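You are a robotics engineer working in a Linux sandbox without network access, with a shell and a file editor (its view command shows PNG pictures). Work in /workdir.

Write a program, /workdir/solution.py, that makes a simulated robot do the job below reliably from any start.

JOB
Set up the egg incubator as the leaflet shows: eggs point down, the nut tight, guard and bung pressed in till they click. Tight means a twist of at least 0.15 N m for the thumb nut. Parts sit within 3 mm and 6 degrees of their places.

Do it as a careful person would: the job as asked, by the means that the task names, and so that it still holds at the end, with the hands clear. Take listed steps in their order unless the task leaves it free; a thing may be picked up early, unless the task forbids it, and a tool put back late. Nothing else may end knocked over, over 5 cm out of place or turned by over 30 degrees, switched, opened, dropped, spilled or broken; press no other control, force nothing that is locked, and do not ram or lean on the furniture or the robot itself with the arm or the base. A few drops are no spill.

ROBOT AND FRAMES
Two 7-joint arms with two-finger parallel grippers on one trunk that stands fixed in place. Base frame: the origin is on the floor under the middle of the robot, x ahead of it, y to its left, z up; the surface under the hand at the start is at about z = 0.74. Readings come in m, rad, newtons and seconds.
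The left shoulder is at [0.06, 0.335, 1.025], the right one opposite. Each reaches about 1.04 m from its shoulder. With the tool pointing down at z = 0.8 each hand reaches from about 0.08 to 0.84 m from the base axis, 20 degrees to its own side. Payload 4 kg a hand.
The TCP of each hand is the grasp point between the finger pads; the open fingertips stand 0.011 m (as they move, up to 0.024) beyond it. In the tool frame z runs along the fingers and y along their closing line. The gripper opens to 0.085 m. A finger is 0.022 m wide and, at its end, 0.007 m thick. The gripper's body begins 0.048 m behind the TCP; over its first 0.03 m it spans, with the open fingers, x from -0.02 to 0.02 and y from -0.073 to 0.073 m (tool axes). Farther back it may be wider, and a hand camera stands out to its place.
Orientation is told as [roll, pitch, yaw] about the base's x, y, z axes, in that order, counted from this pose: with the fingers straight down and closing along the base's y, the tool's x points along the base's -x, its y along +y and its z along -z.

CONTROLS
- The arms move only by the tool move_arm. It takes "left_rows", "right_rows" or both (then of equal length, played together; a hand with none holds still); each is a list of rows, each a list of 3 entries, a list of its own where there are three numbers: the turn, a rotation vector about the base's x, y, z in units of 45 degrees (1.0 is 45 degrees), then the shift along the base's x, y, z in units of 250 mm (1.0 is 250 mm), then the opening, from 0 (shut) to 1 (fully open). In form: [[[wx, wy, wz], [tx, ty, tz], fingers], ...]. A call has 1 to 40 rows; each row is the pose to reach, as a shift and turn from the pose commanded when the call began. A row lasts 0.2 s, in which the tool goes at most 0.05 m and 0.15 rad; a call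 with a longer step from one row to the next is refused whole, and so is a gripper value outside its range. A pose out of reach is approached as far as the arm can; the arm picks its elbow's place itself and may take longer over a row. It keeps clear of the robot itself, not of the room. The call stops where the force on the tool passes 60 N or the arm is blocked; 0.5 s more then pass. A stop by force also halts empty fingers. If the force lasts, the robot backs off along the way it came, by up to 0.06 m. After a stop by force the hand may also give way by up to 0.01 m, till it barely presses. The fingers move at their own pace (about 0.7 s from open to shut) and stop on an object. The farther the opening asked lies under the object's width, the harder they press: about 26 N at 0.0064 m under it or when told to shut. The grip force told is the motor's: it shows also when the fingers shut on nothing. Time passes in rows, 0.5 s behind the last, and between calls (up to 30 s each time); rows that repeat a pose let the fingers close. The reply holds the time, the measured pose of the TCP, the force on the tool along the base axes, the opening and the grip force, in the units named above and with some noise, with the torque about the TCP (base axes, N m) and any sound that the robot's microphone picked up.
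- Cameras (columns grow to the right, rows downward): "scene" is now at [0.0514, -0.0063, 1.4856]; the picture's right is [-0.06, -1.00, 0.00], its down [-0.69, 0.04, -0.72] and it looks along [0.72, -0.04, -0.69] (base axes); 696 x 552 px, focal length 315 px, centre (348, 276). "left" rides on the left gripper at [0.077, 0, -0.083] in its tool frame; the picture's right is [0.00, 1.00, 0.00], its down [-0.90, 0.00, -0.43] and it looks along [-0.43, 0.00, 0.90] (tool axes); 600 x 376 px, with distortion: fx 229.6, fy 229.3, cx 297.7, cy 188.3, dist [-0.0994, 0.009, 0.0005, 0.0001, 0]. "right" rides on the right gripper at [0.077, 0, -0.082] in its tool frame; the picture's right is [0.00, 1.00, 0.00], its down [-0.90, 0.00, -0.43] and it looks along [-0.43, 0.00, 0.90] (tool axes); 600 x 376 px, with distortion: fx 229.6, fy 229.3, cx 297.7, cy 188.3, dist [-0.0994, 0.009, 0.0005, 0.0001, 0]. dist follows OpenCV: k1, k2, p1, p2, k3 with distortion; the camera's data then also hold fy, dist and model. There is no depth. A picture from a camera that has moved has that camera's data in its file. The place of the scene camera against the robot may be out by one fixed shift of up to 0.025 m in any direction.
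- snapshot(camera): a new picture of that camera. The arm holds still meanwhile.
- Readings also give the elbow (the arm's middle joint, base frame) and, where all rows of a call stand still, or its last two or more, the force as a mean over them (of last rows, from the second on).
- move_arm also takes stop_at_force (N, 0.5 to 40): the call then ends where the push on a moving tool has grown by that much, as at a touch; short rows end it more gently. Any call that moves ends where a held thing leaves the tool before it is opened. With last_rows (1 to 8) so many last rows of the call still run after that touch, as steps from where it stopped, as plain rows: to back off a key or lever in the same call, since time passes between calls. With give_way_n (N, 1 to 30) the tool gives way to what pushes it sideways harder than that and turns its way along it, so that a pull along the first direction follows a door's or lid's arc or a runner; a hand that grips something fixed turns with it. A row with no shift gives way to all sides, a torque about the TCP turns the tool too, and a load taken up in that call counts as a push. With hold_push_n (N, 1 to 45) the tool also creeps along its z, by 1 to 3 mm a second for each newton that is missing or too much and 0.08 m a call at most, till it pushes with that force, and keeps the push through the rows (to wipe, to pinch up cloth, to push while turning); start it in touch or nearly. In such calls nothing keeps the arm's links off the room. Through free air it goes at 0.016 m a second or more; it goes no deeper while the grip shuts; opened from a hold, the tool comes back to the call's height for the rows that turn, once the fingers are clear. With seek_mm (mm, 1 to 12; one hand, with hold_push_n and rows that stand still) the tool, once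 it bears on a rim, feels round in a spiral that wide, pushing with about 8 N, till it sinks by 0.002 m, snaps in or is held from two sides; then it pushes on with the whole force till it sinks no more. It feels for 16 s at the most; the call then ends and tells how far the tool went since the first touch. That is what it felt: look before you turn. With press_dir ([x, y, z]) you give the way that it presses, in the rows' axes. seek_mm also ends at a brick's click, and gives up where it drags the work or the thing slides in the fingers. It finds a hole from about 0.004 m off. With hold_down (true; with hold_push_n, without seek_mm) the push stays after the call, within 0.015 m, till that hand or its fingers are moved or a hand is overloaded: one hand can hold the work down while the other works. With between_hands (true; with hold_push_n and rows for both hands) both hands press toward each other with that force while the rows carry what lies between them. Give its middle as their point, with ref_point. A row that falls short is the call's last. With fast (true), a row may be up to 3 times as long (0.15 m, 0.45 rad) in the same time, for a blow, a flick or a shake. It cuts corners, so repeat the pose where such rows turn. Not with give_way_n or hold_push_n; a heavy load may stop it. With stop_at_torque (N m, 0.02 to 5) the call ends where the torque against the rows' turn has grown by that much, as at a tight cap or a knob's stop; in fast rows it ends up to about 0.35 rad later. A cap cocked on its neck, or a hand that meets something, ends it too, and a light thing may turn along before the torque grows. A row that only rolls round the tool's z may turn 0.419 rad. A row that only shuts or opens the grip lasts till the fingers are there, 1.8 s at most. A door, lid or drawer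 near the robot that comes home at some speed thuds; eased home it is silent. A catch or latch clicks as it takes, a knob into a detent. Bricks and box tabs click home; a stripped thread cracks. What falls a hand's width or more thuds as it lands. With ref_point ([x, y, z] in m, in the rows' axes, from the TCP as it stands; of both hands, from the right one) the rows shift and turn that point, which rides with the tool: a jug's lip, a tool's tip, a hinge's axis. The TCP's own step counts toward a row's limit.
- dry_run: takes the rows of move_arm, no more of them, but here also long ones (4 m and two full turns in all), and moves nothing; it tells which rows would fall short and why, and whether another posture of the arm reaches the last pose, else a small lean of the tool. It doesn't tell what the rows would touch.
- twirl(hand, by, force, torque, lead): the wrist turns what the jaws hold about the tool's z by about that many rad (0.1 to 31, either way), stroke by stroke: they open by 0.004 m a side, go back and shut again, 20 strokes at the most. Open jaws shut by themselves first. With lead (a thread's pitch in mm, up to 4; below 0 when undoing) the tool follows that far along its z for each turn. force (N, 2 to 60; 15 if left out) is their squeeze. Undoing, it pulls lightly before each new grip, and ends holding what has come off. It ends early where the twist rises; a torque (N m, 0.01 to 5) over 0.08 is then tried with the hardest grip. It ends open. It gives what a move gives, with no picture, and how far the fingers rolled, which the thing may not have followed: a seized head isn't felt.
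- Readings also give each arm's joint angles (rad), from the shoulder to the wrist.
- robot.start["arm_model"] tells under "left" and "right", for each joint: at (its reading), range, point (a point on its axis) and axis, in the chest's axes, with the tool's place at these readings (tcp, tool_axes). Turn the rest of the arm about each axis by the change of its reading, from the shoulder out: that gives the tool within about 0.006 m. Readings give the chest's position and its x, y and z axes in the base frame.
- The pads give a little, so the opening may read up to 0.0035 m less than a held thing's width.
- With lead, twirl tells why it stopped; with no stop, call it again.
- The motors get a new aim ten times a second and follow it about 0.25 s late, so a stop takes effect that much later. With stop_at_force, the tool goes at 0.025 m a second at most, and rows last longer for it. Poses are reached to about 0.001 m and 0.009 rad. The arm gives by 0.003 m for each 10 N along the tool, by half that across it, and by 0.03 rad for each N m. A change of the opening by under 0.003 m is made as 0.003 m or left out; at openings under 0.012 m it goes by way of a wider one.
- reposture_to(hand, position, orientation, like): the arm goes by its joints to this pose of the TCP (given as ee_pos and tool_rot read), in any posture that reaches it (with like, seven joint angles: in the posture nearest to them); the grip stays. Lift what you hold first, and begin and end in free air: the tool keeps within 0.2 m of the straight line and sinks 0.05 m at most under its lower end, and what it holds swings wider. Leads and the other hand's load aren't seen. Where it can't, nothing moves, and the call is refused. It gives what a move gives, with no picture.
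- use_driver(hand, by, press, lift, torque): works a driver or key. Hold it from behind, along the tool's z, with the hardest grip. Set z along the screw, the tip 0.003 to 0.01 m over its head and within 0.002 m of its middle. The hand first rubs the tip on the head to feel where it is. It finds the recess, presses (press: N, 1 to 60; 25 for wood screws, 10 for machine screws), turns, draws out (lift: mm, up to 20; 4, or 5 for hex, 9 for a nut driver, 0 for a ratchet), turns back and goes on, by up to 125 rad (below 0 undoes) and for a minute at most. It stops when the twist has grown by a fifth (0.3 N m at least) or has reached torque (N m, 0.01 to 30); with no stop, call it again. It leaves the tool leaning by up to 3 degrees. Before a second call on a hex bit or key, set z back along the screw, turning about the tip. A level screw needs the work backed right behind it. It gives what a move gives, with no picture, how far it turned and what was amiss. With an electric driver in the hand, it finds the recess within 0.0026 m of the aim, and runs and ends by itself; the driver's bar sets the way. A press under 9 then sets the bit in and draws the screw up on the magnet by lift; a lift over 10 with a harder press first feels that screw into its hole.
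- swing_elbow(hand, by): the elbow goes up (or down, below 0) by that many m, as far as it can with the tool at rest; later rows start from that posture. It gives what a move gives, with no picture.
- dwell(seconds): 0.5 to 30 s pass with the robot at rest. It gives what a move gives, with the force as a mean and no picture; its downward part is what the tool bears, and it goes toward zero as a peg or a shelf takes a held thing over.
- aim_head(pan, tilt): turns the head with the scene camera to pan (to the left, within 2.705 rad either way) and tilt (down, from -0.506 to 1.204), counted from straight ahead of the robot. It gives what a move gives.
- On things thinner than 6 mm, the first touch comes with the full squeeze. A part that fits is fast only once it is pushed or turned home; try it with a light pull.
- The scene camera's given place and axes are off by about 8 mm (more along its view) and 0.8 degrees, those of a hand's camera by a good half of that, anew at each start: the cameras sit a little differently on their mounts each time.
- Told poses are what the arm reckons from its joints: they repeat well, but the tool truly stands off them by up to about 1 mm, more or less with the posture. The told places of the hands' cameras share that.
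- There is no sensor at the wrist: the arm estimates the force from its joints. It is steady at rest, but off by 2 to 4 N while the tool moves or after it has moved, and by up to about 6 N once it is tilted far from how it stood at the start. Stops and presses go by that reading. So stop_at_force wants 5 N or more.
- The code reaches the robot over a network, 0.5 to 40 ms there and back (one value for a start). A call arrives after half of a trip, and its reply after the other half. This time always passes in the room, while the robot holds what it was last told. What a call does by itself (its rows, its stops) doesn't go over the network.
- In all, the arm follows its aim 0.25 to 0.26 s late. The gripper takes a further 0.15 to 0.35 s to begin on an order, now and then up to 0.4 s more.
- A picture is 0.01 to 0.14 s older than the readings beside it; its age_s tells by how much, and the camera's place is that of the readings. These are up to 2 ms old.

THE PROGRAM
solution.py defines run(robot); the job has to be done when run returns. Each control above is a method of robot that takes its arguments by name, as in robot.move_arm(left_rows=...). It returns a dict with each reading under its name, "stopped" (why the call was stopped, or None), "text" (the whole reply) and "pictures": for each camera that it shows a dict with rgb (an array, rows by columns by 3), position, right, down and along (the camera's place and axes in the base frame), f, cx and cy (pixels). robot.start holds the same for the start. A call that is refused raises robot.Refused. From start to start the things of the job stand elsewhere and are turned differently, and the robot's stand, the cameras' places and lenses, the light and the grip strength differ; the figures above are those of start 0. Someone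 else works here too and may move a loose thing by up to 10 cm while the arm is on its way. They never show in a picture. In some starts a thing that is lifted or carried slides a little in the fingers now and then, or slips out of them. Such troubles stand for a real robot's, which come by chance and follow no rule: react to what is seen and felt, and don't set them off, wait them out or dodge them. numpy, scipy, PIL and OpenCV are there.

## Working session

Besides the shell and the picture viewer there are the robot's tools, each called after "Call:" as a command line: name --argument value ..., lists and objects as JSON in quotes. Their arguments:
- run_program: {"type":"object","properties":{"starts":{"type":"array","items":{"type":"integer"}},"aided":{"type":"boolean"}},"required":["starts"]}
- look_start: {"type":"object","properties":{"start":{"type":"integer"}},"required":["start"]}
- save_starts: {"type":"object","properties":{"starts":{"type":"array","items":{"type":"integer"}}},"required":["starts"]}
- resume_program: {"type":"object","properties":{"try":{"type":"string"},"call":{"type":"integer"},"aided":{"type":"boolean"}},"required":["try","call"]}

Start 0 reads:
t: 0.0
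left_ee_pos: [0.5281, 0.1274, 1.0173]
left_tool_rot: [-0.002, -0.003, 0.0]
left_force: [0.0, 0.0, 0.0]
left_moment: [0.0, 0.0, 0.0]
left_opening: 0.0852
left_grip_force: 0.1
left_joint angles: [0.068, 0.574, -0.606, 1.269, 0.321, 1.391, 2.487]
left_elbow: [0.2849, 0.321, 1.38]
right_ee_pos: [0.4813, -0.2529, 1.0547]
right_tool_rot: [0.001, -0.002, 0.0]
right_force: [0.0, 0.0, 0.0]
right_moment: [0.0, 0.0, 0.0]
right_opening: 0.0852
right_grip_force: 0.0
right_joint angles: [-0.506, 0.487, -1.087, 1.463, 0.431, 1.447, 2.557]
right_elbow: [0.2229, -0.431, 1.3991]
chest position: [-0.0001, -0.0001, 1.0247]
chest axes: [[1.0, -0.0002, 0.0], [0.0002, 1.0, 0.0], [0.0, 0.0, 1.0]]
head pan, tilt: [-0.059, 0.768]
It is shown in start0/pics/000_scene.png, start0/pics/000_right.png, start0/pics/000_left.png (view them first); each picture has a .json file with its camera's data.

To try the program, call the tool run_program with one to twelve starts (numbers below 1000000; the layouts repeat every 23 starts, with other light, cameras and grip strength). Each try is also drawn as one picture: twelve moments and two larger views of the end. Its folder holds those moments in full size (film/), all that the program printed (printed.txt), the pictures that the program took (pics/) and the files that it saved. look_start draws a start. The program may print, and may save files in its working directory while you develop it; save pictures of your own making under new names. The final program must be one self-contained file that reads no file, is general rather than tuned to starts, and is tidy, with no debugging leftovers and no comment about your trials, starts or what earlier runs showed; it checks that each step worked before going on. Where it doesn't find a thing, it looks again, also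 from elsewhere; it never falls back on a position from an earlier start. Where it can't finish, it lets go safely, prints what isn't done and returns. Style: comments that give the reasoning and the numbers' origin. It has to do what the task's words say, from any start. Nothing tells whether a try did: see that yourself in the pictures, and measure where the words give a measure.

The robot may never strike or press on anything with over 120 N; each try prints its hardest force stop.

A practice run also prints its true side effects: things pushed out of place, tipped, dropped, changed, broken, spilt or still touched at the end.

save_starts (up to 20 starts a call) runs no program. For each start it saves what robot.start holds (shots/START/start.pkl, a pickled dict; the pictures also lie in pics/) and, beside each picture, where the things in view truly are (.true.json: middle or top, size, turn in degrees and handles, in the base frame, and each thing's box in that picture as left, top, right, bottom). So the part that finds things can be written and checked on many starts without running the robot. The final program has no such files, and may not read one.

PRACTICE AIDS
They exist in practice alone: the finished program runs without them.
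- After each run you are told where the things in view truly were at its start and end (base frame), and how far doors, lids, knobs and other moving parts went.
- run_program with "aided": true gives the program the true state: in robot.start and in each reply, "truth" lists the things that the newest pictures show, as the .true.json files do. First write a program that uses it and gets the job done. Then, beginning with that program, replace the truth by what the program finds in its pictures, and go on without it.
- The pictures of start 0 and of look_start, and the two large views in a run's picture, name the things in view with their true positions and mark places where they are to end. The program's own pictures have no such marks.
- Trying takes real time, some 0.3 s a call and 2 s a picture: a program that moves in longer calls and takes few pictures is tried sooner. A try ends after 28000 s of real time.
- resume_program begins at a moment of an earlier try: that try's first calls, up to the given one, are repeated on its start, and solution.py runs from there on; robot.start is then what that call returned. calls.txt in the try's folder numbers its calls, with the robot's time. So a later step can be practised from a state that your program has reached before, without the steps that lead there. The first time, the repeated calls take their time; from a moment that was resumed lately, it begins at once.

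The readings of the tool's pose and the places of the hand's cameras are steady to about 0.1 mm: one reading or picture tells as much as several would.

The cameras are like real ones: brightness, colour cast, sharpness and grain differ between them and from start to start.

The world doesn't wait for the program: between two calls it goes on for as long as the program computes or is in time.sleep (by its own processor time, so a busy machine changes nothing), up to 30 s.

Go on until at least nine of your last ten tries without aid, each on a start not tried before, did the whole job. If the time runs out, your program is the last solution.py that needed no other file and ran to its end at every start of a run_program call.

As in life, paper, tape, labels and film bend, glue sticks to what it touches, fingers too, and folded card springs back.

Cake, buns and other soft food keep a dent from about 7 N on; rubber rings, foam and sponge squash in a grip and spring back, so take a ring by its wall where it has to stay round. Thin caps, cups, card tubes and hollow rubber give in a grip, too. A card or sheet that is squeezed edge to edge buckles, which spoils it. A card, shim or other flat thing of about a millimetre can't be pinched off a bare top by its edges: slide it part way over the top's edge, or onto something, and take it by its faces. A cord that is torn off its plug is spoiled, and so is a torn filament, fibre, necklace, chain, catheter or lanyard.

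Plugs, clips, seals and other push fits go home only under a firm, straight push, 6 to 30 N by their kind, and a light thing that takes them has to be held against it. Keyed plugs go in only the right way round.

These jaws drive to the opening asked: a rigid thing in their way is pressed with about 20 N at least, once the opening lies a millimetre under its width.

```bash
cd /workdir; ls -laR . | head -50; cat start0/pics/*.json; nproc; free -g; python3 -c "import cv2, scipy, numpy; print(cv2.__version__, scipy.__version__, numpy.__version__)"; pip list 2>/dev/null
```

```text
.:
total 16
drwxr-xr-x  4 agent agent 4096 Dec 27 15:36 .
drwxr-xr-x 22 root  root  4096 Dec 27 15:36 ..
drwxr-xr-x  2 agent agent 4096 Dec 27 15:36 pics
drwxr-xr-x  3 agent agent 4096 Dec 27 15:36 start0

./pics:
total 8
drwxr-xr-x 2 agent agent 4096 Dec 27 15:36 .
drwxr-xr-x 4 agent agent 4096 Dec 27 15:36 ..

./start0:
total 12
drwxr-xr-x 3 agent agent 4096 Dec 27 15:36 .
drwxr-xr-x 4 agent agent 4096 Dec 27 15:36 ..
drwxr-xr-x 2 agent agent 4096 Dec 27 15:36 pics

./start0/pics:
total 1116
drwxr-xr-x 2 agent agent   4096 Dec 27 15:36 .
drwxr-xr-x 3 agent agent   4096 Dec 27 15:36 ..
-rw-r--r-- 1 agent agent    274 Jan  1  1970 000_left.json
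-rw-r--r-- 1 agent agent 288975 Jan  1  1970 000_left.png
-rw-r--r-- 1 agent agent    272 Jan  1  1970 000_right.json
-rw-r--r-- 1 agent agent 315228 Jan  1  1970 000_right.png
-rw-r--r-- 1 agent agent    200 Jan  1  1970 000_scene.json
-rw-r--r-- 1 agent agent 512984 Jan  1  1970 000_scene.png
{"position": [0.4512, 0.1272, 1.1005], "right": [-0.0007, 1.0, -0.0017], "down": [0.9013, 0.0014, 0.4331], "along": [0.4331, -0.0012, -0.9013], "f": 229.6, "cx": 297.7, "cy": 188.3, "fy": 229.3, "dist": [-0.0994, 0.009, 0.0005, 0.0001, 0], "model": "radial", "age_s": 0.076}{"position": [0.4055, -0.2533, 1.1364], "right": [-0.001, 1.0, 0.0005], "down": [0.9015, 0.0007, 0.4328], "along": [0.4328, 0.0009, -0.9015], "f": 229.6, "cx": 297.7, "cy": 188.3, "fy": 229.3, "dist": [-0.0994, 0.009, 0.0005, 0.0001, 0], "model": "radial", "age_s": 0.076}{"position": [0.0514, -0.0063, 1.4856], "right": [-0.0593, -0.9982, 0.0], "down": [-0.6934, 0.0412, -0.7193], "along": [0.7181, -0.0427, -0.6947], "f": 315.3, "cx": 348.0, "cy": 276.0, "age_s": 0.085}2
               total        used        free      shared  buff/cache   available
Mem:               3           0           3           0           0           3
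Swap:              0           0           0
4.12.0 1.16.1 2.3.5
```

View /workdir/start0/pics/000_scene.png

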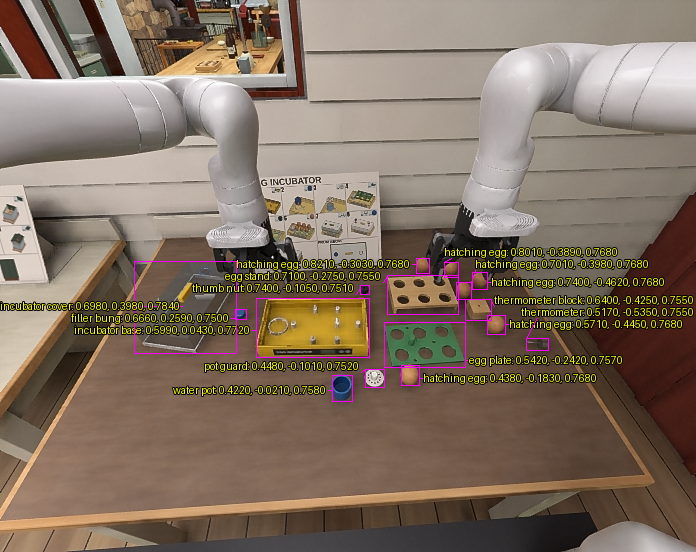

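View /workdir/start0/pics/000_left.png

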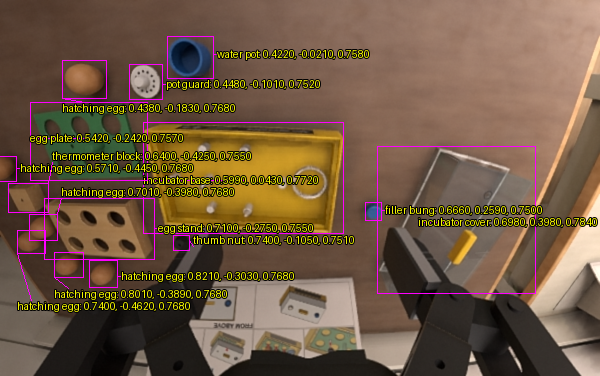

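View /workdir/start0/pics/000_right.png

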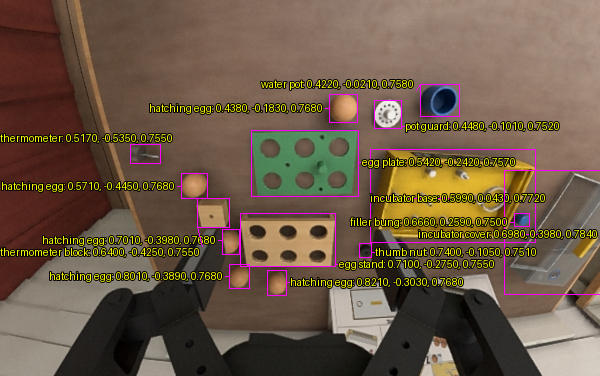

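Call:
save_starts --starts '[0,1,2,3,4,5,6,7,8,9,10,11,12,13,14,15,16,17,18,19]'

```text
shots/0: start.pkl, pics/000_scene.true.json, pics/000_right.true.json, pics/000_left.true.json
shots/1: start.pkl, pics/000_scene.true.json, pics/000_right.true.json, pics/000_left.true.json
shots/2: start.pkl, pics/000_scene.true.json, pics/000_right.true.json, pics/000_left.true.json
shots/3: start.pkl, pics/000_scene.true.json, pics/000_right.true.json, pics/000_left.true.json
shots/4: start.pkl, pics/000_scene.true.json, pics/000_right.true.json, pics/000_left.true.json
shots/5: start.pkl, pics/000_scene.true.json, pics/000_right.true.json, pics/000_left.true.json
shots/6: start.pkl, pics/000_scene.true.json, pics/000_right.true.json, pics/000_left.true.json
shots/7: start.pkl, pics/000_scene.true.json, pics/000_right.true.json, pics/000_left.true.json
shots/8: start.pkl, pics/000_scene.true.json, pics/000_right.true.json, pics/000_left.true.json
shots/9: start.pkl, pics/000_scene.true.json, pics/000_right.true.json, pics/000_left.true.json
shots/10: start.pkl, pics/000_scene.true.json, pics/000_right.true.json, pics/000_left.true.json
shots/11: start.pkl, pics/000_scene.true.json, pics/000_right.true.json, pics/000_left.true.json
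shots/12: start.pkl, pics/000_scene.true.json, pics/000_right.true.json, pics/000_left.true.json
shots/13: start.pkl, pics/000_scene.true.json, pics/000_right.true.json, pics/000_left.true.json
shots/14: start.pkl, pics/000_scene.true.json, pics/000_right.true.json, pics/000_left.true.json
shots/15: start.pkl, pics/000_scene.true.json, pics/000_right.true.json, pics/000_left.true.json
shots/16: start.pkl, pics/000_scene.true.json, pics/000_right.true.json, pics/000_left.true.json
shots/17: start.pkl, pics/000_scene.true.json, pics/000_right.true.json, pics/000_left.true.json
shots/18: start.pkl, pics/000_scene.true.json, pics/000_right.true.json, pics/000_left.true.json
shots/19: start.pkl, pics/000_scene.true.json, pics/000_right.true.json, pics/000_left.true.json
```

```bash
cd /workdir; ls -R shots | head -30; cat shots/0/pics/*scene*.true.json
```

```text
shots:
0
1
10
11
12
13
14
15
16
17
18
19
2
3
4
5
6
7
8
9

shots/0:
pics
start.pkl

shots/0/pics:
000_left.json
000_left.png
000_left.true.json
{"time_s": 0.0, "things": [{"name": "incubator base", "centre": [0.599, 0.043, 0.772], "size": [0.28, 0.16, 0.064], "yaw": -93.0, "tilt": 0, "foot_top_z": [0.74, 0.804], "box": [256, 298, 369, 357]}, {"name": "water pot", "centre": [0.422, -0.021, 0.758], "size": [0.046, 0.046, 0.036], "yaw": 25.0, "tilt": 0, "foot_top_z": [0.74, 0.776], "box": [332, 375, 352, 401]}, {"name": "egg plate", "centre": [0.542, -0.242, 0.757], "size": [0.186, 0.124, 0.034], "yaw": -89.0, "tilt": 0, "foot_top_z": [0.74, 0.774], "box": [384, 322, 465, 367]}, {"name": "hatching egg", "centre": [0.701, -0.398, 0.768], "size": [0.043, 0.043, 0.055], "yaw": -89.0, "tilt": 0, "foot_top_z": [0.74, 0.795], "box": [456, 282, 471, 299]}, {"name": "hatching egg", "centre": [0.821, -0.303, 0.768], "size": [0.043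, 0.043, 0.055], "yaw": 86.0, "tilt": 0, "foot_top_z": [0.74, 0.795], "box": [416, 258, 429, 273]}, {"name": "hatching egg", "centre": [0.801, -0.389, 0.768], "size": [0.043, 0.043, 0.055], "yaw": 161.0, "tilt": 0, "foot_top_z": [0.74, 0.795], "box": [444, 262, 458, 277]}, {"name": "hatching egg", "centre": [0.74, -0.462, 0.768], "size": [0.043, 0.043, 0.055], "yaw": -101.0, "tilt": 0, "foot_top_z": [0.74, 0.795], "box": [472, 272, 487, 289]}, {"name": "hatching egg", "centre": [0.438, -0.183, 0.768], "size": [0.043, 0.043, 0.055], "yaw": -172.0, "tilt": 0, "foot_top_z": [0.74, 0.795], "box": [401, 365, 419, 385]}, {"name": "hatching egg", "centre": [0.571, -0.445, 0.768], "size": [0.043, 0.043, 0.055], "yaw": 156.0, "tilt": 0, "foot_top_z": [0.74, 0.795], "box": [487, 315, 505, 334]}, {"name": "incubator cover", "centre": [0.698, 0.398, 0.784], "size": [0.27, 0.15, 0.088], "yaw": 168.0, "tilt": 0, "foot_top_z": [0.74, 0.828], "box": [134, 261, 236, 353]}, {"name": "thermometer", "centre": [0.517, -0.535, 0.755], "size": [0.03, 0.03, 0.047], "yaw": -11.0, "tilt": 90, "foot_top_z": [0.74, 0.77], "box": [526, 338, 548, 350]}, {"name": "pot guard", "centre": [0.448, -0.101, 0.752], "size": [0.046, 0.045, 0.025], "yaw": 0.0, "tilt": 0, "foot_top_z": [0.74, 0.765], "box": [365, 369, 384, 387]}, {"name": "thumb nut", "centre": [0.74, -0.105, 0.751], "size": [0.026, 0.026, 0.022], "yaw": -82.0, "tilt": 0, "foot_top_z": [0.74, 0.762], "box": [360, 285, 369, 294]}, {"name": "filler bung", "centre": [0.666, 0.259, 0.75], "size": [0.027, 0.027, 0.02], "yaw": -178.0, "tilt": 0, "foot_top_z": [0.74, 0.76], "box": [235, 309, 246, 319]}, {"name": "egg stand", "centre": [0.71, -0.275, 0.755], "size": [0.186, 0.12, 0.03], "yaw": -90.0, "tilt": 0, "foot_top_z": [0.74, 0.77], "box": [387,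 275, 458, 314]}, {"name": "thermometer block", "centre": [0.64, -0.425, 0.755], "size": [0.05, 0.05, 0.03], "yaw": -90.0, "tilt": 0, "foot_top_z": [0.74, 0.77], "box": [465, 299, 491, 320]}]}
```

Call:
save_starts --starts '[20,21,22,23,24,25,26,27,28,29,30,31,32,33,34,35,36,37,38,39]'

```text
shots/20: start.pkl, pics/000_scene.true.json, pics/000_right.true.json, pics/000_left.true.json
shots/21: start.pkl, pics/000_scene.true.json, pics/000_right.true.json, pics/000_left.true.json
shots/22: start.pkl, pics/000_scene.true.json, pics/000_right.true.json, pics/000_left.true.json
shots/23: start.pkl, pics/000_scene.true.json, pics/000_right.true.json, pics/000_left.true.json
shots/24: start.pkl, pics/000_scene.true.json, pics/000_right.true.json, pics/000_left.true.json
shots/25: start.pkl, pics/000_scene.true.json, pics/000_right.true.json, pics/000_left.true.json
shots/26: start.pkl, pics/000_scene.true.json, pics/000_right.true.json, pics/000_left.true.json
shots/27: start.pkl, pics/000_scene.true.json, pics/000_right.true.json, pics/000_left.true.json
shots/28: start.pkl, pics/000_scene.true.json, pics/000_right.true.json, pics/000_left.true.json
shots/29: start.pkl, pics/000_scene.true.json, pics/000_right.true.json, pics/000_left.true.json
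shots/30: start.pkl, pics/000_scene.true.json, pics/000_right.true.json, pics/000_left.true.json
shots/31: start.pkl, pics/000_scene.true.json, pics/000_right.true.json, pics/000_left.true.json
shots/32: start.pkl, pics/000_scene.true.json, pics/000_right.true.json, pics/000_left.true.json
shots/33: start.pkl, pics/000_scene.true.json, pics/000_right.true.json, pics/000_left.true.json
shots/34: start.pkl, pics/000_scene.true.json, pics/000_right.true.json, pics/000_left.true.json
shots/35: start.pkl, pics/000_scene.true.json, pics/000_right.true.json, pics/000_left.true.json
shots/36: start.pkl, pics/000_scene.true.json, pics/000_right.true.json, pics/000_left.true.json
shots/37: start.pkl, pics/000_scene.true.json, pics/000_right.true.json, pics/000_left.true.json
shots/38: start.pkl, pics/000_scene.true.json, pics/000_right.true.json, pics/000_left.true.json
shots/39: start.pkl, pics/000_scene.true.json, pics/000_right.true.json, pics/000_left.true.json
```

```bash
cd /workdir; python3 -c "
import pickle
d=pickle.load(open('shots/0/start.pkl','rb'))
for k,v in d.items():
    if k=='pictures':
        for c,p in v.items(): print(c,{kk:(vv if kk!='rgb' else vv.shape) for kk,vv in p.items()})
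    else: print(k,':',v)
"
python3 -c "
import cv2,numpy as np
ims=[cv2.imread(f'shots/{i}/pics/000_scene.png')[130:480,:] for i in range(12)]
rows=[np.hstack(ims[i*3:i*3+3]) for i in range(4)]
cv2.imwrite('pics/m1.png',np.vstack(rows))
im=cv2.imread('shots/0/pics/000_scene.png')
cv2.imwrite('pics/z.png',cv2.resize(im[160:420,120:560],None,fx=4,fy=4,interpolation=cv2.INTER_CUBIC))
"
```

```text
stopped : None
text : t: 0.0
left_ee_pos: [0.5281, 0.1274, 1.0173]
left_tool_rot: [-0.002, -0.003, 0.0]
left_force: [0.0, 0.0, 0.0]
left_moment: [0.0, 0.0, 0.0]
left_opening: 0.0852
left_grip_force: 0.1
left_joint angles: [0.068, 0.574, -0.606, 1.269, 0.321, 1.391, 2.487]
left_elbow: [0.2849, 0.321, 1.38]
right_ee_pos: [0.4813, -0.2529, 1.0547]
right_tool_rot: [0.001, -0.002, 0.0]
right_force: [0.0, 0.0, 0.0]
right_moment: [0.0, 0.0, 0.0]
right_opening: 0.0852
right_grip_force: 0.0
right_joint angles: [-0.506, 0.487, -1.087, 1.463, 0.431, 1.447, 2.557]
right_elbow: [0.2229, -0.431, 1.3991]
chest position: [-0.0001, -0.0001, 1.0247]
chest axes: [[1.0, -0.0002, 0.0], [0.0002, 1.0, 0.0], [0.0, 0.0, 1.0]]
head pan, tilt: [-0.059, 0.768]
t : 0.0
left_ee_pos : [0.5281, 0.1274, 1.0173]
left_tool_rot : [-0.002, -0.003, 0.0]
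left_force : [0.0, 0.0, 0.0]
left_moment : [0.0, 0.0, 0.0]
left_opening : 0.0852
left_grip_force : 0.1
left_joint angles : [0.068, 0.574, -0.606, 1.269, 0.321, 1.391, 2.487]
left_elbow : [0.2849, 0.321, 1.38]
right_ee_pos : [0.4813, -0.2529, 1.0547]
right_tool_rot : [0.001, -0.002, 0.0]
right_force : [0.0, 0.0, 0.0]
right_moment : [0.0, 0.0, 0.0]
right_opening : 0.0852
right_grip_force : 0.0
right_joint angles : [-0.506, 0.487, -1.087, 1.463, 0.431, 1.447, 2.557]
right_elbow : [0.2229, -0.431, 1.3991]
chest position : [-0.0001, -0.0001, 1.0247]
chest axes : [[1.0, -0.0002, 0.0], [0.0002, 1.0, 0.0], [0.0, 0.0, 1.0]]
head pan, tilt : [-0.059, 0.768]
scene {'position': array([ 0.0514, -0.0063,  1.4856]), 'right': array([-0.0593, -0.9982,  0.    ]), 'down': array([-0.6934,  0.0412, -0.7193]), 'along': array([ 0.7181, -0.0427, -0.6947]), 'f': 315.3, 'cx': 348.0, 'cy': 276.0, 'age_s': 0.085, 'rgb': (552, 696, 3)}
right {'position': array([ 0.4055, -0.2533,  1.1364]), 'right': array([-1.e-03,  1.e+00,  5.e-04]), 'down': array([9.015e-01, 7.000e-04, 4.328e-01]), 'along': array([ 4.328e-01,  9.000e-04, -9.015e-01]), 'f': 229.6, 'cx': 297.7, 'cy': 188.3, 'fy': 229.3, 'dist': array([-0.0994,  0.009 ,  0.0005,  0.0001,  0.    ]), 'model': 'radial', 'age_s': 0.076, 'rgb': (376, 600, 3)}
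left {'position': array([0.4512, 0.1272, 1.1005]), 'right': array([-7.0e-04,  1.0e+00, -1.7e-03]), 'down': array([0.9013, 0.0014, 0.4331]), 'along': array([ 0.4331, -0.0012, -0.9013]), 'f': 229.6, 'cx': 297.7, 'cy': 188.3, 'fy': 229.3, 'dist': array([-0.0994,  0.009 ,  0.0005,  0.0001,  0.    ]), 'model': 'radial', 'age_s': 0.076, 'rgb': (376, 600, 3)}
arm_model : {'left': {'at': [0.06807, 0.57334, -0.60615, 1.26938, 0.32044, 1.3905, 2.48762], 'range': [[-3.05433, 3.05433], [-2.19911, 2.19911], [-3.05433, 3.05433], [0.03491, 2.53073], [-3.05433, 3.05433], [-2.04204, 2.04204], [-3.05433, 3.05433]], 'point': [[0.06, 0.33, -0.1284], [0.0604, 0.3354, 0.0], [0.1747, 0.334, 0.1767], [0.2851, 0.3212, 0.3554], [0.4446, 0.1914, 0.3206], [0.5273, 0.1279, 0.302], [0.5277, 0.1276, 0.1345]], 'axis': [[0.0, 0.0, -1.0], [0.068, 0.9977, 0.0], [0.5412, -0.0369, 0.8401], [0.5333, 0.7874, -0.309], [0.7815, -0.5985, -0.1764], [0.6082, 0.7938, 0.0011], [0.003, -0.001, -1.0]], 'slides': [False, False, False, False, False, False, False], 'tcp': [0.5281, 0.1274, -0.0075], 'tool_axes': [[-1.0, -0.0003, -0.003], [-0.0002, 1.0, -0.001], [0.003, -0.001, -1.0]]}, 'right': {'at': [-0.50632, 0.4866, -1.08786, 1.46259, 0.43092, 1.44758, 2.55761], 'range': [[-3.05433, 3.05433], [-2.19911, 2.19911], [-3.05433, 3.05433], [0.03491, 2.53073], [-3.05433, 3.05433], [-2.04204, 2.04204], [-3.05433, 3.05433]], 'point': [[0.06, -0.33, -0.1284], [0.0574, -0.3347, 0.0], [0.1404, -0.388, 0.186], [0.2235, -0.4307, 0.3745], [0.3931, -0.3116, 0.3521], [0.4807, -0.2534, 0.3393], [0.481, -0.2531, 0.1718]], 'axis': [[0.0, 0.0, 1.0], [0.485, 0.8745, 0.0], [-0.409, 0.2268, -0.8839], [-0.4594, 0.7858, 0.4142], [-0.828, -0.5476, 0.1205], [-0.5517, 0.8341, -0.0004], [-0.0023, -0.001, 1.0]], 'slides': [False, False, False, False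, False, False, False], 'tcp': [0.4814, -0.2529, 0.0298], 'tool_axes': [[-1.0, -0.0004, -0.0023], [-0.0004, 1.0, 0.001], [0.0023, 0.001, -1.0]]}}
```

View /workdir/pics/m1.png

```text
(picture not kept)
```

View /workdir/pics/z.png

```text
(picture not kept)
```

```bash
cd /workdir; cat > tab.py <<'E'
import json,glob,pickle,sys
import numpy as np
def truth(i):
    out={}
    for c in ['scene','left','right']:
        for t in json.load(open(f'shots/{i}/pics/000_{c}.true.json'))['things']:
            out[(t['name'],tuple(t['centre']))]=t
    return list(out.values())
if __name__=='__main__':
  for i in range(23):
    T=truth(i)
    d=pickle.load(open(f'shots/{i}/start.pkl','rb'))
    s=f'{i}: '
    for n in ['incubator base','incubator cover','egg plate','water pot','pot guard','thumb nut','filler bung','thermometer','thermometer block','egg stand']:
        for t in T:
            if t['name']==n: s+=f"{n.split()[-1][:5]}({t['centre'][0]:.2f},{t['centre'][1]:.2f},{t['yaw']:.0f}"+(f",t{t['tilt']}" if t['tilt'] else '')+") "
    print(s)
    print('     eggs',' '.join(f"({t['centre'][0]:.2f},{t['centre'][1]:.2f},{t['centre'][2]:.3f},t{t['tilt']})" for t in T if t['name']=='hatching egg'), set(t['foot_top_z'][0] for t in T))
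E
python3 tab.py
```

```text
0: base(0.60,0.04,-93) cover(0.70,0.40,168) plate(0.54,-0.24,-89) pot(0.42,-0.02,25) guard(0.45,-0.10,0) nut(0.74,-0.10,-82) bung(0.67,0.26,-178) therm(0.52,-0.54,-11,t90) block(0.64,-0.42,-90) stand(0.71,-0.28,-90) 
     eggs (0.70,-0.40,0.768,t0) (0.82,-0.30,0.768,t0) (0.80,-0.39,0.768,t0) (0.74,-0.46,0.768,t0) (0.44,-0.18,0.768,t0) (0.57,-0.45,0.768,t0) {0.74}
1: base(0.51,0.10,-3) cover(0.63,0.46,-34) plate(0.39,-0.30,-21) pot(0.34,0.23,-90) guard(0.63,0.25,136) nut(0.70,0.17,-146) bung(0.47,0.23,153) therm(0.60,-0.06,127,t90) block(0.64,-0.38,-90) stand(0.71,-0.23,-90) 
     eggs (0.77,0.07,0.768,t0) (0.71,-0.36,0.768,t0) (0.71,-0.08,0.768,t0) (0.79,-0.35,0.768,t0) (0.53,-0.04,0.768,t0) (0.48,-0.11,0.768,t0) {0.74}
2: base(0.50,-0.16,-171) cover(0.79,0.24,-173) plate(0.52,-0.35,177) pot(0.51,0.07,-112) guard(0.69,0.00,-1) nut(0.55,0.14,21) bung(0.73,0.06,171) therm(0.84,-0.39,95,t90) block(0.64,-0.53,-90) stand(0.71,-0.38,-90) 
     eggs (0.72,-0.26,0.768,t0) (0.73,-0.57,0.768,t0) (0.75,-0.50,0.768,t0) (0.76,-0.15,0.768,t0) (0.68,-0.38,0.780,t0) (0.56,-0.54,0.768,t0) {0.74, 0.752}
3: base(0.54,-0.10,3) cover(0.72,0.29,-155) plate(0.53,-0.38,-81) pot(0.70,0.13,96) guard(0.47,0.05,36) nut(0.56,0.07,116) bung(0.70,0.04,-134) therm(0.63,-0.61,22,t90) block(0.69,-0.53,-90) stand(0.74,-0.39,-93) 
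     eggs (0.77,-0.33,0.780,t0) (0.83,-0.23,0.768,t0) (0.81,-0.46,0.768,t0) (0.79,-0.54,0.768,t0) (0.59,-0.54,0.768,t0) (0.76,-0.23,0.768,t0) {0.74, 0.752}
4: base(0.58,-0.05,-91) cover(0.52,0.33,102) plate(0.56,-0.33,-86) pot(0.42,0.02,-34) guard(0.38,-0.06,-51) nut(0.45,-0.08,-174) bung(0.76,0.11,172) therm(0.51,-0.56,100,t90) block(0.64,-0.47,-90) stand(0.71,-0.33,-90) 
     eggs (0.81,-0.32,0.768,t0) (0.44,-0.20,0.768,t0) (0.74,-0.12,0.768,t0) (0.67,-0.54,0.768,t0) (0.55,-0.48,0.768,t0) (0.79,-0.47,0.768,t0) {0.74}
5: base(0.58,0.05,-90) cover(0.56,0.45,34) plate(0.42,-0.30,-82) pot(0.40,0.23,77) guard(0.61,0.26,-176) nut(0.46,0.13,-121) bung(0.77,0.17,-161) therm(0.83,-0.26,-77,t90) stand(0.71,-0.23,-91) 
     eggs (0.79,-0.34,0.768,t0) (0.74,-0.23,0.780,t0) (0.63,-0.27,0.768,t0) (0.73,-0.06,0.768,t0) (0.44,-0.11,0.768,t0) (0.63,-0.14,0.768,t0) {0.74, 0.752}
6: base(0.54,0.01,-89) cover(0.53,0.40,-57) plate(0.39,-0.28,171) pot(0.35,0.12,156) guard(0.68,0.15,-101) nut(0.67,0.21,170) bung(0.73,0.25,-42) therm(0.60,-0.29,-168,t90) stand(0.71,-0.28,-90) 
     eggs (0.75,0.02,0.768,t0) (0.55,-0.44,0.768,t0) (0.64,-0.49,0.768,t0) (0.73,-0.15,0.768,t0) (0.82,-0.35,0.768,t0) (0.73,-0.06,0.768,t0) {0.74}
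7: base(0.58,-0.10,-90) cover(0.63,0.34,-11) plate(0.40,-0.12,93) pot(0.42,0.15,19) guard(0.66,0.15,-122) nut(0.58,0.08,-109) bung(0.73,-0.10,9) therm(0.51,-0.53,-170,t90) block(0.64,-0.53,-90) stand(0.70,-0.36,-95) 
     eggs (0.82,-0.40,0.768,t0) (0.76,-0.20,0.768,t0) (0.55,-0.42,0.768,t0) (0.77,-0.03,0.768,t0) (0.76,-0.48,0.768,t0) (0.56,-0.29,0.768,t0) {0.74}
8: base(0.48,-0.12,-178) cover(0.66,0.26,-35) plate(0.40,-0.40,132) pot(0.70,-0.03,35) guard(0.74,0.04,90) nut(0.57,0.03,-116) bung(0.78,-0.27,39) therm(0.60,-0.28,35,t90) block(0.64,-0.57,-90) stand(0.71,-0.42,-90) 
     eggs (0.71,-0.64,0.760,t79) (0.72,-0.13,0.768,t0) (0.65,-0.65,0.768,t0) (0.77,-0.57,0.759,t79) (0.68,-0.26,0.768,t0) (0.83,-0.48,0.768,t0) {0.74, 0.725, 0.728}
9: base(0.68,-0.11,-169) cover(0.70,0.26,173) plate(0.51,-0.36,14) pot(0.46,0.01,73) guard(0.38,-0.02,112) nut(0.59,0.03,-131) bung(0.53,0.09,93) therm(0.61,-0.52,-117,t90) stand(0.76,-0.38,-90) 
     eggs (0.67,-0.31,0.768,t0) (0.79,-0.38,0.780,t0) (0.77,-0.51,0.768,t0) (0.81,-0.23,0.759,t79) (0.67,-0.59,0.768,t0) (0.76,-0.59,0.768,t0) {0.74, 0.752, 0.728}
10: base(0.51,-0.10,168) cover(0.59,0.29,51) plate(0.47,-0.56,-99) pot(0.47,0.06,-134) guard(0.59,0.06,-113) nut(0.70,0.02,-132) bung(0.68,0.10,-170) therm(0.87,-0.56,-149,t90) 
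     eggs (0.55,-0.27,0.768,t0) (0.66,-0.30,0.768,t0) (0.45,-0.38,0.768,t0) (0.77,-0.33,0.768,t1) (0.75,-0.19,0.768,t0) (0.55,-0.36,0.768,t0) {0.74, 0.739}
11: base(0.51,-0.04,5) cover(0.47,0.41,-113) plate(0.44,-0.27,54) pot(0.71,0.08,5) guard(0.67,0.16,-104) nut(0.52,0.11,-51) bung(0.78,0.16,-176) therm(0.77,-0.10,-50,t90) block(0.64,-0.42,-90) stand(0.71,-0.28,-90) 
     eggs (0.71,-0.41,0.768,t0) (0.79,-0.29,0.768,t0) (0.81,-0.37,0.768,t0) (0.63,-0.20,0.768,t2) (0.70,-0.04,0.768,t0) (0.61,-0.32,0.768,t0) {0.74, 0.739}
12: base(0.59,-0.14,-90) cover(0.69,0.22,-172) plate(0.45,-0.48,13) pot(0.45,-0.10,-106) guard(0.74,-0.19,-37) nut(0.75,-0.26,72) bung(0.48,0.04,149) therm(0.60,-0.56,-33,t90) stand(0.71,-0.42,-90) 
     eggs (0.77,-0.07,0.768,t0) (0.71,-0.56,0.768,t0) (0.81,-0.47,0.768,t0) (0.46,-0.32,0.768,t0) (0.62,-0.43,0.768,t0) (0.82,-0.54,0.768,t0) {0.74}
13: base(0.51,-0.16,98) cover(0.58,0.27,4) plate(0.53,-0.43,-83) pot(0.50,0.04,-26) guard(0.71,0.09,53) nut(0.66,-0.01,-167) bung(0.59,0.06,-135) therm(0.77,-0.18,101,t90) stand(0.71,-0.42,-90) 
     eggs (0.73,-0.57,0.768,t0) (0.57,-0.58,0.768,t0) (0.80,-0.54,0.768,t0) (0.68,-0.29,0.768,t0) (0.81,-0.46,0.768,t0) (0.69,-0.23,0.768,t0) {0.74}
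14: base(0.58,-0.01,-94) cover(0.56,0.37,26) plate(0.47,-0.35,130) pot(0.70,0.20,162) guard(0.43,0.19,49) nut(0.70,-0.03,110) bung(0.61,0.19,-41) therm(0.33,-0.10,-93,t90) block(0.64,-0.42,-90) stand(0.71,-0.29,-84) 
     eggs (0.82,-0.38,0.768,t0) (0.78,-0.02,0.768,t0) (0.73,-0.12,0.768,t0) (0.70,-0.44,0.768,t0) (0.44,-0.11,0.768,t0) (0.68,-0.35,0.780,t0) {0.74, 0.752}
15: base(0.67,-0.06,99) cover(0.67,0.37,-132) plate(0.42,-0.34,173) pot(0.66,0.14,165) guard(0.51,-0.02,-36) nut(0.42,0.16,-56) bung(0.50,0.13,12) therm(0.93,-0.37,34,t90) 
     eggs (0.51,-0.13,0.768,t0) (0.83,-0.32,0.768,t0) (0.75,-0.39,0.780,t0) (0.43,-0.17,0.768,t0) (0.54,-0.46,0.768,t0) (0.73,-0.50,0.768,t0) {0.74, 0.752}
16: base(0.51,-0.09,1) cover(0.55,0.36,165) plate(0.48,-0.29,-16) pot(0.38,0.05,-10) guard(0.73,0.18,-150) nut(0.51,0.12,-28) bung(0.70,-0.05,112) therm(0.55,-0.57,-60,t90) block(0.64,-0.47,-90) stand(0.71,-0.33,-90) 
     eggs (0.76,-0.44,0.768,t0) (0.82,-0.36,0.768,t0) (0.76,-0.19,0.768,t0) (0.54,-0.45,0.768,t0) (0.68,-0.26,0.780,t1) (0.68,-0.56,0.768,t0) {0.74, 0.752}
17: base(0.64,0.01,113) cover(0.57,0.44,-21) plate(0.45,-0.28,-71) pot(0.51,0.26,-18) guard(0.34,0.02,-148) nut(0.64,0.21,68) bung(0.81,0.24,98) therm(0.60,-0.36,-98,t2) block(0.60,-0.36,-98) stand(0.71,-0.28,-90) 
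     eggs (0.74,-0.40,0.768,t0) (0.80,-0.31,0.768,t0) (0.63,-0.51,0.768,t0) (0.44,-0.06,0.768,t0) (0.54,-0.44,0.768,t0) (0.73,-0.47,0.768,t0) {0.74, 0.744}
18: base(0.41,-0.07,108) cover(0.68,0.30,163) plate(0.47,-0.41,-106) pot(0.39,0.14,94) guard(0.65,0.03,176) nut(0.80,-0.16,120) bung(0.68,0.09,-3) therm(0.54,-0.52,-172,t180) block(0.63,-0.46,-91) stand(0.71,-0.33,-90) 
     eggs (0.73,-0.19,0.768,t0) (0.82,-0.37,0.768,t0) (0.74,-0.45,0.768,t0) (0.60,-0.21,0.768,t0) (0.72,-0.08,0.768,t0) (0.58,-0.10,0.768,t0) {0.74}
19: base(0.44,-0.03,-5) cover(0.63,0.34,-157) plate(0.42,-0.28,-117) pot(0.56,0.17,4) guard(0.68,0.13,-153) nut(0.69,-0.15,-6) bung(0.71,0.06,-64) therm(0.73,-0.60,-112,t90) block(0.64,-0.53,-90) stand(0.71,-0.38,-90) 
     eggs (0.72,0.00,0.768,t0) (0.73,-0.51,0.768,t0) (0.75,-0.22,0.768,t0) (0.57,-0.52,0.768,t0) (0.59,-0.60,0.768,t0) (0.84,-0.39,0.768,t0) {0.74}
20: base(0.58,-0.10,-90) cover(0.61,0.28,-30) plate(0.47,-0.38,164) pot(0.72,0.04,22) guard(0.34,-0.07,126) nut(0.75,0.12,-178) bung(0.53,0.11,-11) therm(0.78,-0.24,-114,t90) block(0.64,-0.53,-90) stand(0.71,-0.38,-90) 
     eggs (0.47,-0.14,0.768,t0) (0.71,-0.54,0.768,t0) (0.83,-0.37,0.768,t0) (0.56,-0.56,0.768,t0) (0.71,-0.21,0.768,t0) (0.68,-0.44,0.780,t0) {0.74, 0.752}
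21: base(0.58,-0.05,-90) cover(0.70,0.35,-21) plate(0.38,-0.30,-87) pot(0.43,-0.04,173) guard(0.48,0.13,-93) nut(0.70,0.12,-97) bung(0.75,0.01,39) therm(0.51,-0.51,83,t90) block(0.64,-0.47,-90) stand(0.71,-0.33,-91) 
     eggs (0.77,-0.08,0.768,t0) (0.83,-0.36,0.768,t0) (0.63,-0.56,0.768,t0) (0.70,-0.12,0.768,t0) (0.76,-0.47,0.768,t0) (0.63,-0.28,0.768,t0) {0.74}
22: base(0.58,-0.13,-91) cover(0.73,0.23,-14) plate(0.45,-0.47,157) pot(0.50,0.14,-10) guard(0.62,0.08,164) nut(0.42,-0.14,131) bung(0.73,-0.07,78) therm(0.60,-0.66,48,t90) stand(0.71,-0.42,-90) 
     eggs (0.78,-0.14,0.768,t0) (0.71,-0.58,0.768,t0) (0.77,-0.29,0.768,t0) (0.44,-0.28,0.768,t0) (0.77,-0.58,0.768,t0) (0.77,-0.22,0.768,t0) {0.74}
```

```bash
cd /workdir; mkdir -p dev; cat > dev/lib0.py <<'E'
import numpy as np, cv2, pickle, time
from scipy.spatial.transform import Rotation as Rot
R0=np.diag([-1.,1.,-1.])
def rpy(r,p,y): return Rot.from_euler('xyz',[r,p,y]).as_matrix()@R0
def D(yaw=0,pitch=0,roll=0): return rpy(np.radians(roll),np.radians(pitch),np.radians(yaw))
class Bot:
    def __init__(s,robot):
        s.r=robot; s.last=robot.start; s.grip={h:min(1,robot.start[h+'_opening']/0.085) for h in('left','right')}; s.n=0
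    def pos(s,h): return np.array(s.last[h+'_ee_pos'])
    def rot(s,h): return rpy(*s.last[h+'_tool_rot'])
    def call(s,name,**kw):
        s.last=getattr(s.r,name)(**kw); 
        return s.last
    def show(s,h,tag=''):
        L=s.last
        snd=[l for l in L['text'].split('\n') if not l.split(':')[0].startswith(('left_','right_','chest','head','t'))]
        print(tag,'t',L['t'],h,L[h+'_ee_pos'],L[h+'_tool_rot'],'F',L[h+'_force'],'M',L[h+'_moment'],'op',L[h+'_opening'],L[h+'_grip_force'],'stop',L['stopped'],snd)
    def move(s,h,p=None,R=None,g=None,step=0.04,astep=0.13,hold=0,**kw):
        if g is not None: s.grip[h]=g
        while True:
            p0,Ra=s.pos(h),s.rot(h)
            d=np.zeros(3) if p is None else np.array(p)-p0
            w=np.zeros(3) if R is None else Rot.from_matrix(R@Ra.T).as_rotvec()
            n=int(max(1,np.ceil(np.linalg.norm(d)/step),np.ceil(np.linalg.norm(w)/astep)))
            m=min(n,40-hold)
            rows=[[list(w*k/n/(np.pi/4)),list(d*k/n/0.25),s.grip[h]] for k in range(1,m+1)]
            rows+=[rows[-1]]*hold
            s.call('move_arm',**{h+'_rows':rows},**kw)
            if m==n or s.last['stopped']: return s.last
    def snap(s,c,name=None):
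        r=s.call('snapshot',camera=c); p=r['pictures'][c]
        if name:
            cv2.imwrite(name+'.png',p['rgb'][:,:,::-1])
            pickle.dump({'pic':p,'read':{k:v for k,v in r.items() if k!='pictures'}},open(name+'.pkl','wb'))
        return p
    def look(s,h,target,dist,R,name=None):
        cam=np.array([0.077,0,-0.083]); al=np.array([-0.433,0,0.901])
        p=np.array(target)-R@al*dist-R@cam
        s.move(h,p,R); s.show(h,name or '')
        return s.snap(h,name)
E
cat dev/lib0.py > solution.py; cat >> solution.py <<'E'
def run(robot):
    b=Bot(robot)
    print(robot.start.keys())
    b.look('left',[0.95,0.07,0.89],0.28,D(0,-50),'leaf0')
    print(b.last['text']); print(b.last.keys())
    for i,(y,z) in enumerate([(0.17,0.93),(0.07,0.93),(-0.03,0.93),(-0.03,0.86),(0.07,0.86),(0.17,0.86)]):
        b.look('left',[0.97,y,z+0.02],0.19,D(0,-50),f'leaf{i+1}')
    b.snap('scene','sc')
E
```

```text
(no output)
```

Call:
run_program --starts '[0]' --aided true

```text
start 0: the program crashed; ended at 2 s after 2 calls; force stops 0; side effects: none; picture: runs/003_start0/film.png
truly, at the start (base frame, m): incubator base middle [0.599, 0.043, 0.772], turned -93.0 degrees; water pot middle [0.422, -0.021, 0.758], turned 25.0 degrees; egg plate middle [0.542, -0.242, 0.757], turned -89.0 degrees; hatching egg middle [0.701, -0.398, 0.768], turned -89.0 degrees; hatching egg middle [0.821, -0.303, 0.768], turned 86.0 degrees; hatching egg middle [0.801, -0.389, 0.768], turned 161.0 degrees; hatching egg middle [0.74, -0.462, 0.768], turned -101.0 degrees; hatching egg middle [0.438, -0.183, 0.768], turned -172.0 degrees; hatching egg middle [0.571, -0.445, 0.768], turned 156.0 degrees; incubator cover middle [0.698, 0.398, 0.784], turned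 168.0 degrees; thermometer middle [0.517, -0.535, 0.755], turned -11.0 degrees; pot guard middle [0.448, -0.101, 0.752], turned 0.0 degrees; thumb nut middle [0.74, -0.105, 0.751], turned -82.0 degrees; filler bung middle [0.666, 0.259, 0.75], turned -178.0 degrees; egg stand middle [0.71, -0.275, 0.755], turned -90.0 degrees; thermometer block middle [0.64, -0.425, 0.755], turned -90.0 degrees
truly, at the end (base frame, m): incubator base middle [0.599, 0.043, 0.772], turned -93.0 degrees; water pot middle [0.422, -0.021, 0.758], turned 25.0 degrees; egg plate middle [0.542, -0.242, 0.757], turned -89.0 degrees; hatching egg middle [0.701, -0.398, 0.768], turned -89.0 degrees; hatching egg middle [0.821, -0.303, 0.768], turned 86.0 degrees; hatching egg middle [0.801, -0.389, 0.768], turned 161.0 degrees; hatching egg middle [0.74, -0.462, 0.768], turned -101.0 degrees; hatching egg middle [0.438, -0.183, 0.768], turned -172.0 degrees; hatching egg middle [0.571, -0.445, 0.768], turned 156.0 degrees; incubator cover middle [0.698, 0.398, 0.784], turned 168.0 degrees; thermometer middle [0.517, -0.535, 0.755], turned -11.0 degrees; pot guard middle [0.448, -0.101, 0.752], turned 0.0 degrees; thumb nut middle [0.74, -0.105, 0.751], turned -82.0 degrees; filler bung middle [0.666, 0.259, 0.75], turned -178.0 degrees; leaflet middle [0.948, 0.038, 0.873], turned -87.0 degrees; egg stand middle [0.71, -0.275, 0.755], turned -90.0 degrees
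dict_keys(['stopped', 'text', 't', 'left_ee_pos', 'left_tool_rot', 'left_force', 'left_moment', 'left_opening', 'left_grip_force', 'left_joint angles', 'left_elbow', 'right_ee_pos', 'right_tool_rot', 'right_force', 'right_moment', 'right_opening', 'right_grip_force', 'right_joint angles', 'right_elbow', 'chest position', 'chest axes', 'head pan, tilt', 'truth', 'pictures', 'arm_model'])
leaf0 t 2.0 left [0.7916, 0.0693, 0.9655] [0.0, -0.867, 0.002] F [-2.6, 1.7, 0.4] M [-0.27, -0.08, -0.24] op 0.0852 0.0 stop None ["left joints allow a turn about the tool's z of: [1.396, -6.283]"]
taken
dict_keys(['stopped', 'text', 'taken', 'truth', 'pictures'])
Traceback (most recent call last):
  File "solution.py", line 47, in run
    b.look('left',[0.97,y,z+0.02],0.19,D(0,-50),f'leaf{i+1}')
    ~~~~~~^^^^^^^^^^^^^^^^^^^^^^^^^^^^^^^^^^^^^^^^^^^^^^^^^^^
  File "solution.py", line 39, in look
    s.move(h,p,R); s.show(h,name or '')
    ~~~~~~^^^^^^^
  File "solution.py", line 21, in move
    p0,Ra=s.pos(h),s.rot(h)
          ~~~~~^^^
  File "solution.py", line 9, in pos
    def pos(s,h): return np.array(s.last[h+'_ee_pos'])
                                  ~~~~~~^^^^^^^^^^^^^
KeyError: 'left_ee_pos'
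```

```bash
cd /workdir; python3 - <<'E'
s=open('dev/lib0.py').read()
s=s.replace("r=s.call('snapshot',camera=c); p=","r=s.r.snapshot(camera=c); p=").replace("'read':{k:v for k,v in r.items() if k!='pictures'}","'read':{k:v for k,v in s.last.items() if k!='pictures'},'truth':r.get('truth')")
open('dev/lib0.py','w').write(s)
E
ls -R runs/003_start0; cat runs/003_start0/calls.txt
cat dev/lib0.py > solution.py; cat >> solution.py <<'E'
def run(robot):
    b=Bot(robot)
    b.look('left',[0.95,0.04,0.88],0.25,D(0,-50),'leaf0')
    print(b.last['text']); print(b.last.keys(), b.last['pictures'].keys())
    for i,(y,z) in enumerate([(0.13,0.93),(0.04,0.93),(-0.05,0.93),(-0.05,0.85),(0.04,0.85),(0.13,0.85)]):
        b.look('left',[0.955,y,z+0.0],0.165,D(0,-45),f'leaf{i+1}')
    b.snap('scene','sc')
E
```

```text
runs/003_start0:
calls.txt
film
film.png
leaf0.pkl
leaf0.png
pics
printed.txt
solution.py

runs/003_start0/film:
00_0s.png
01_0s.png
02_0s.png
03_0s.png
04_0s.png
05_0s.png
06_2s.png
07_2s.png
08_2s.png
09_2s.png
10_2s.png
11_2s.png

runs/003_start0/pics:
000_left.json
000_left.png
000_right.json
000_right.png
000_scene.json
000_scene.png
002_left.json
002_left.png
1 2.0 s move_arm
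2 2.0 s snapshot
```

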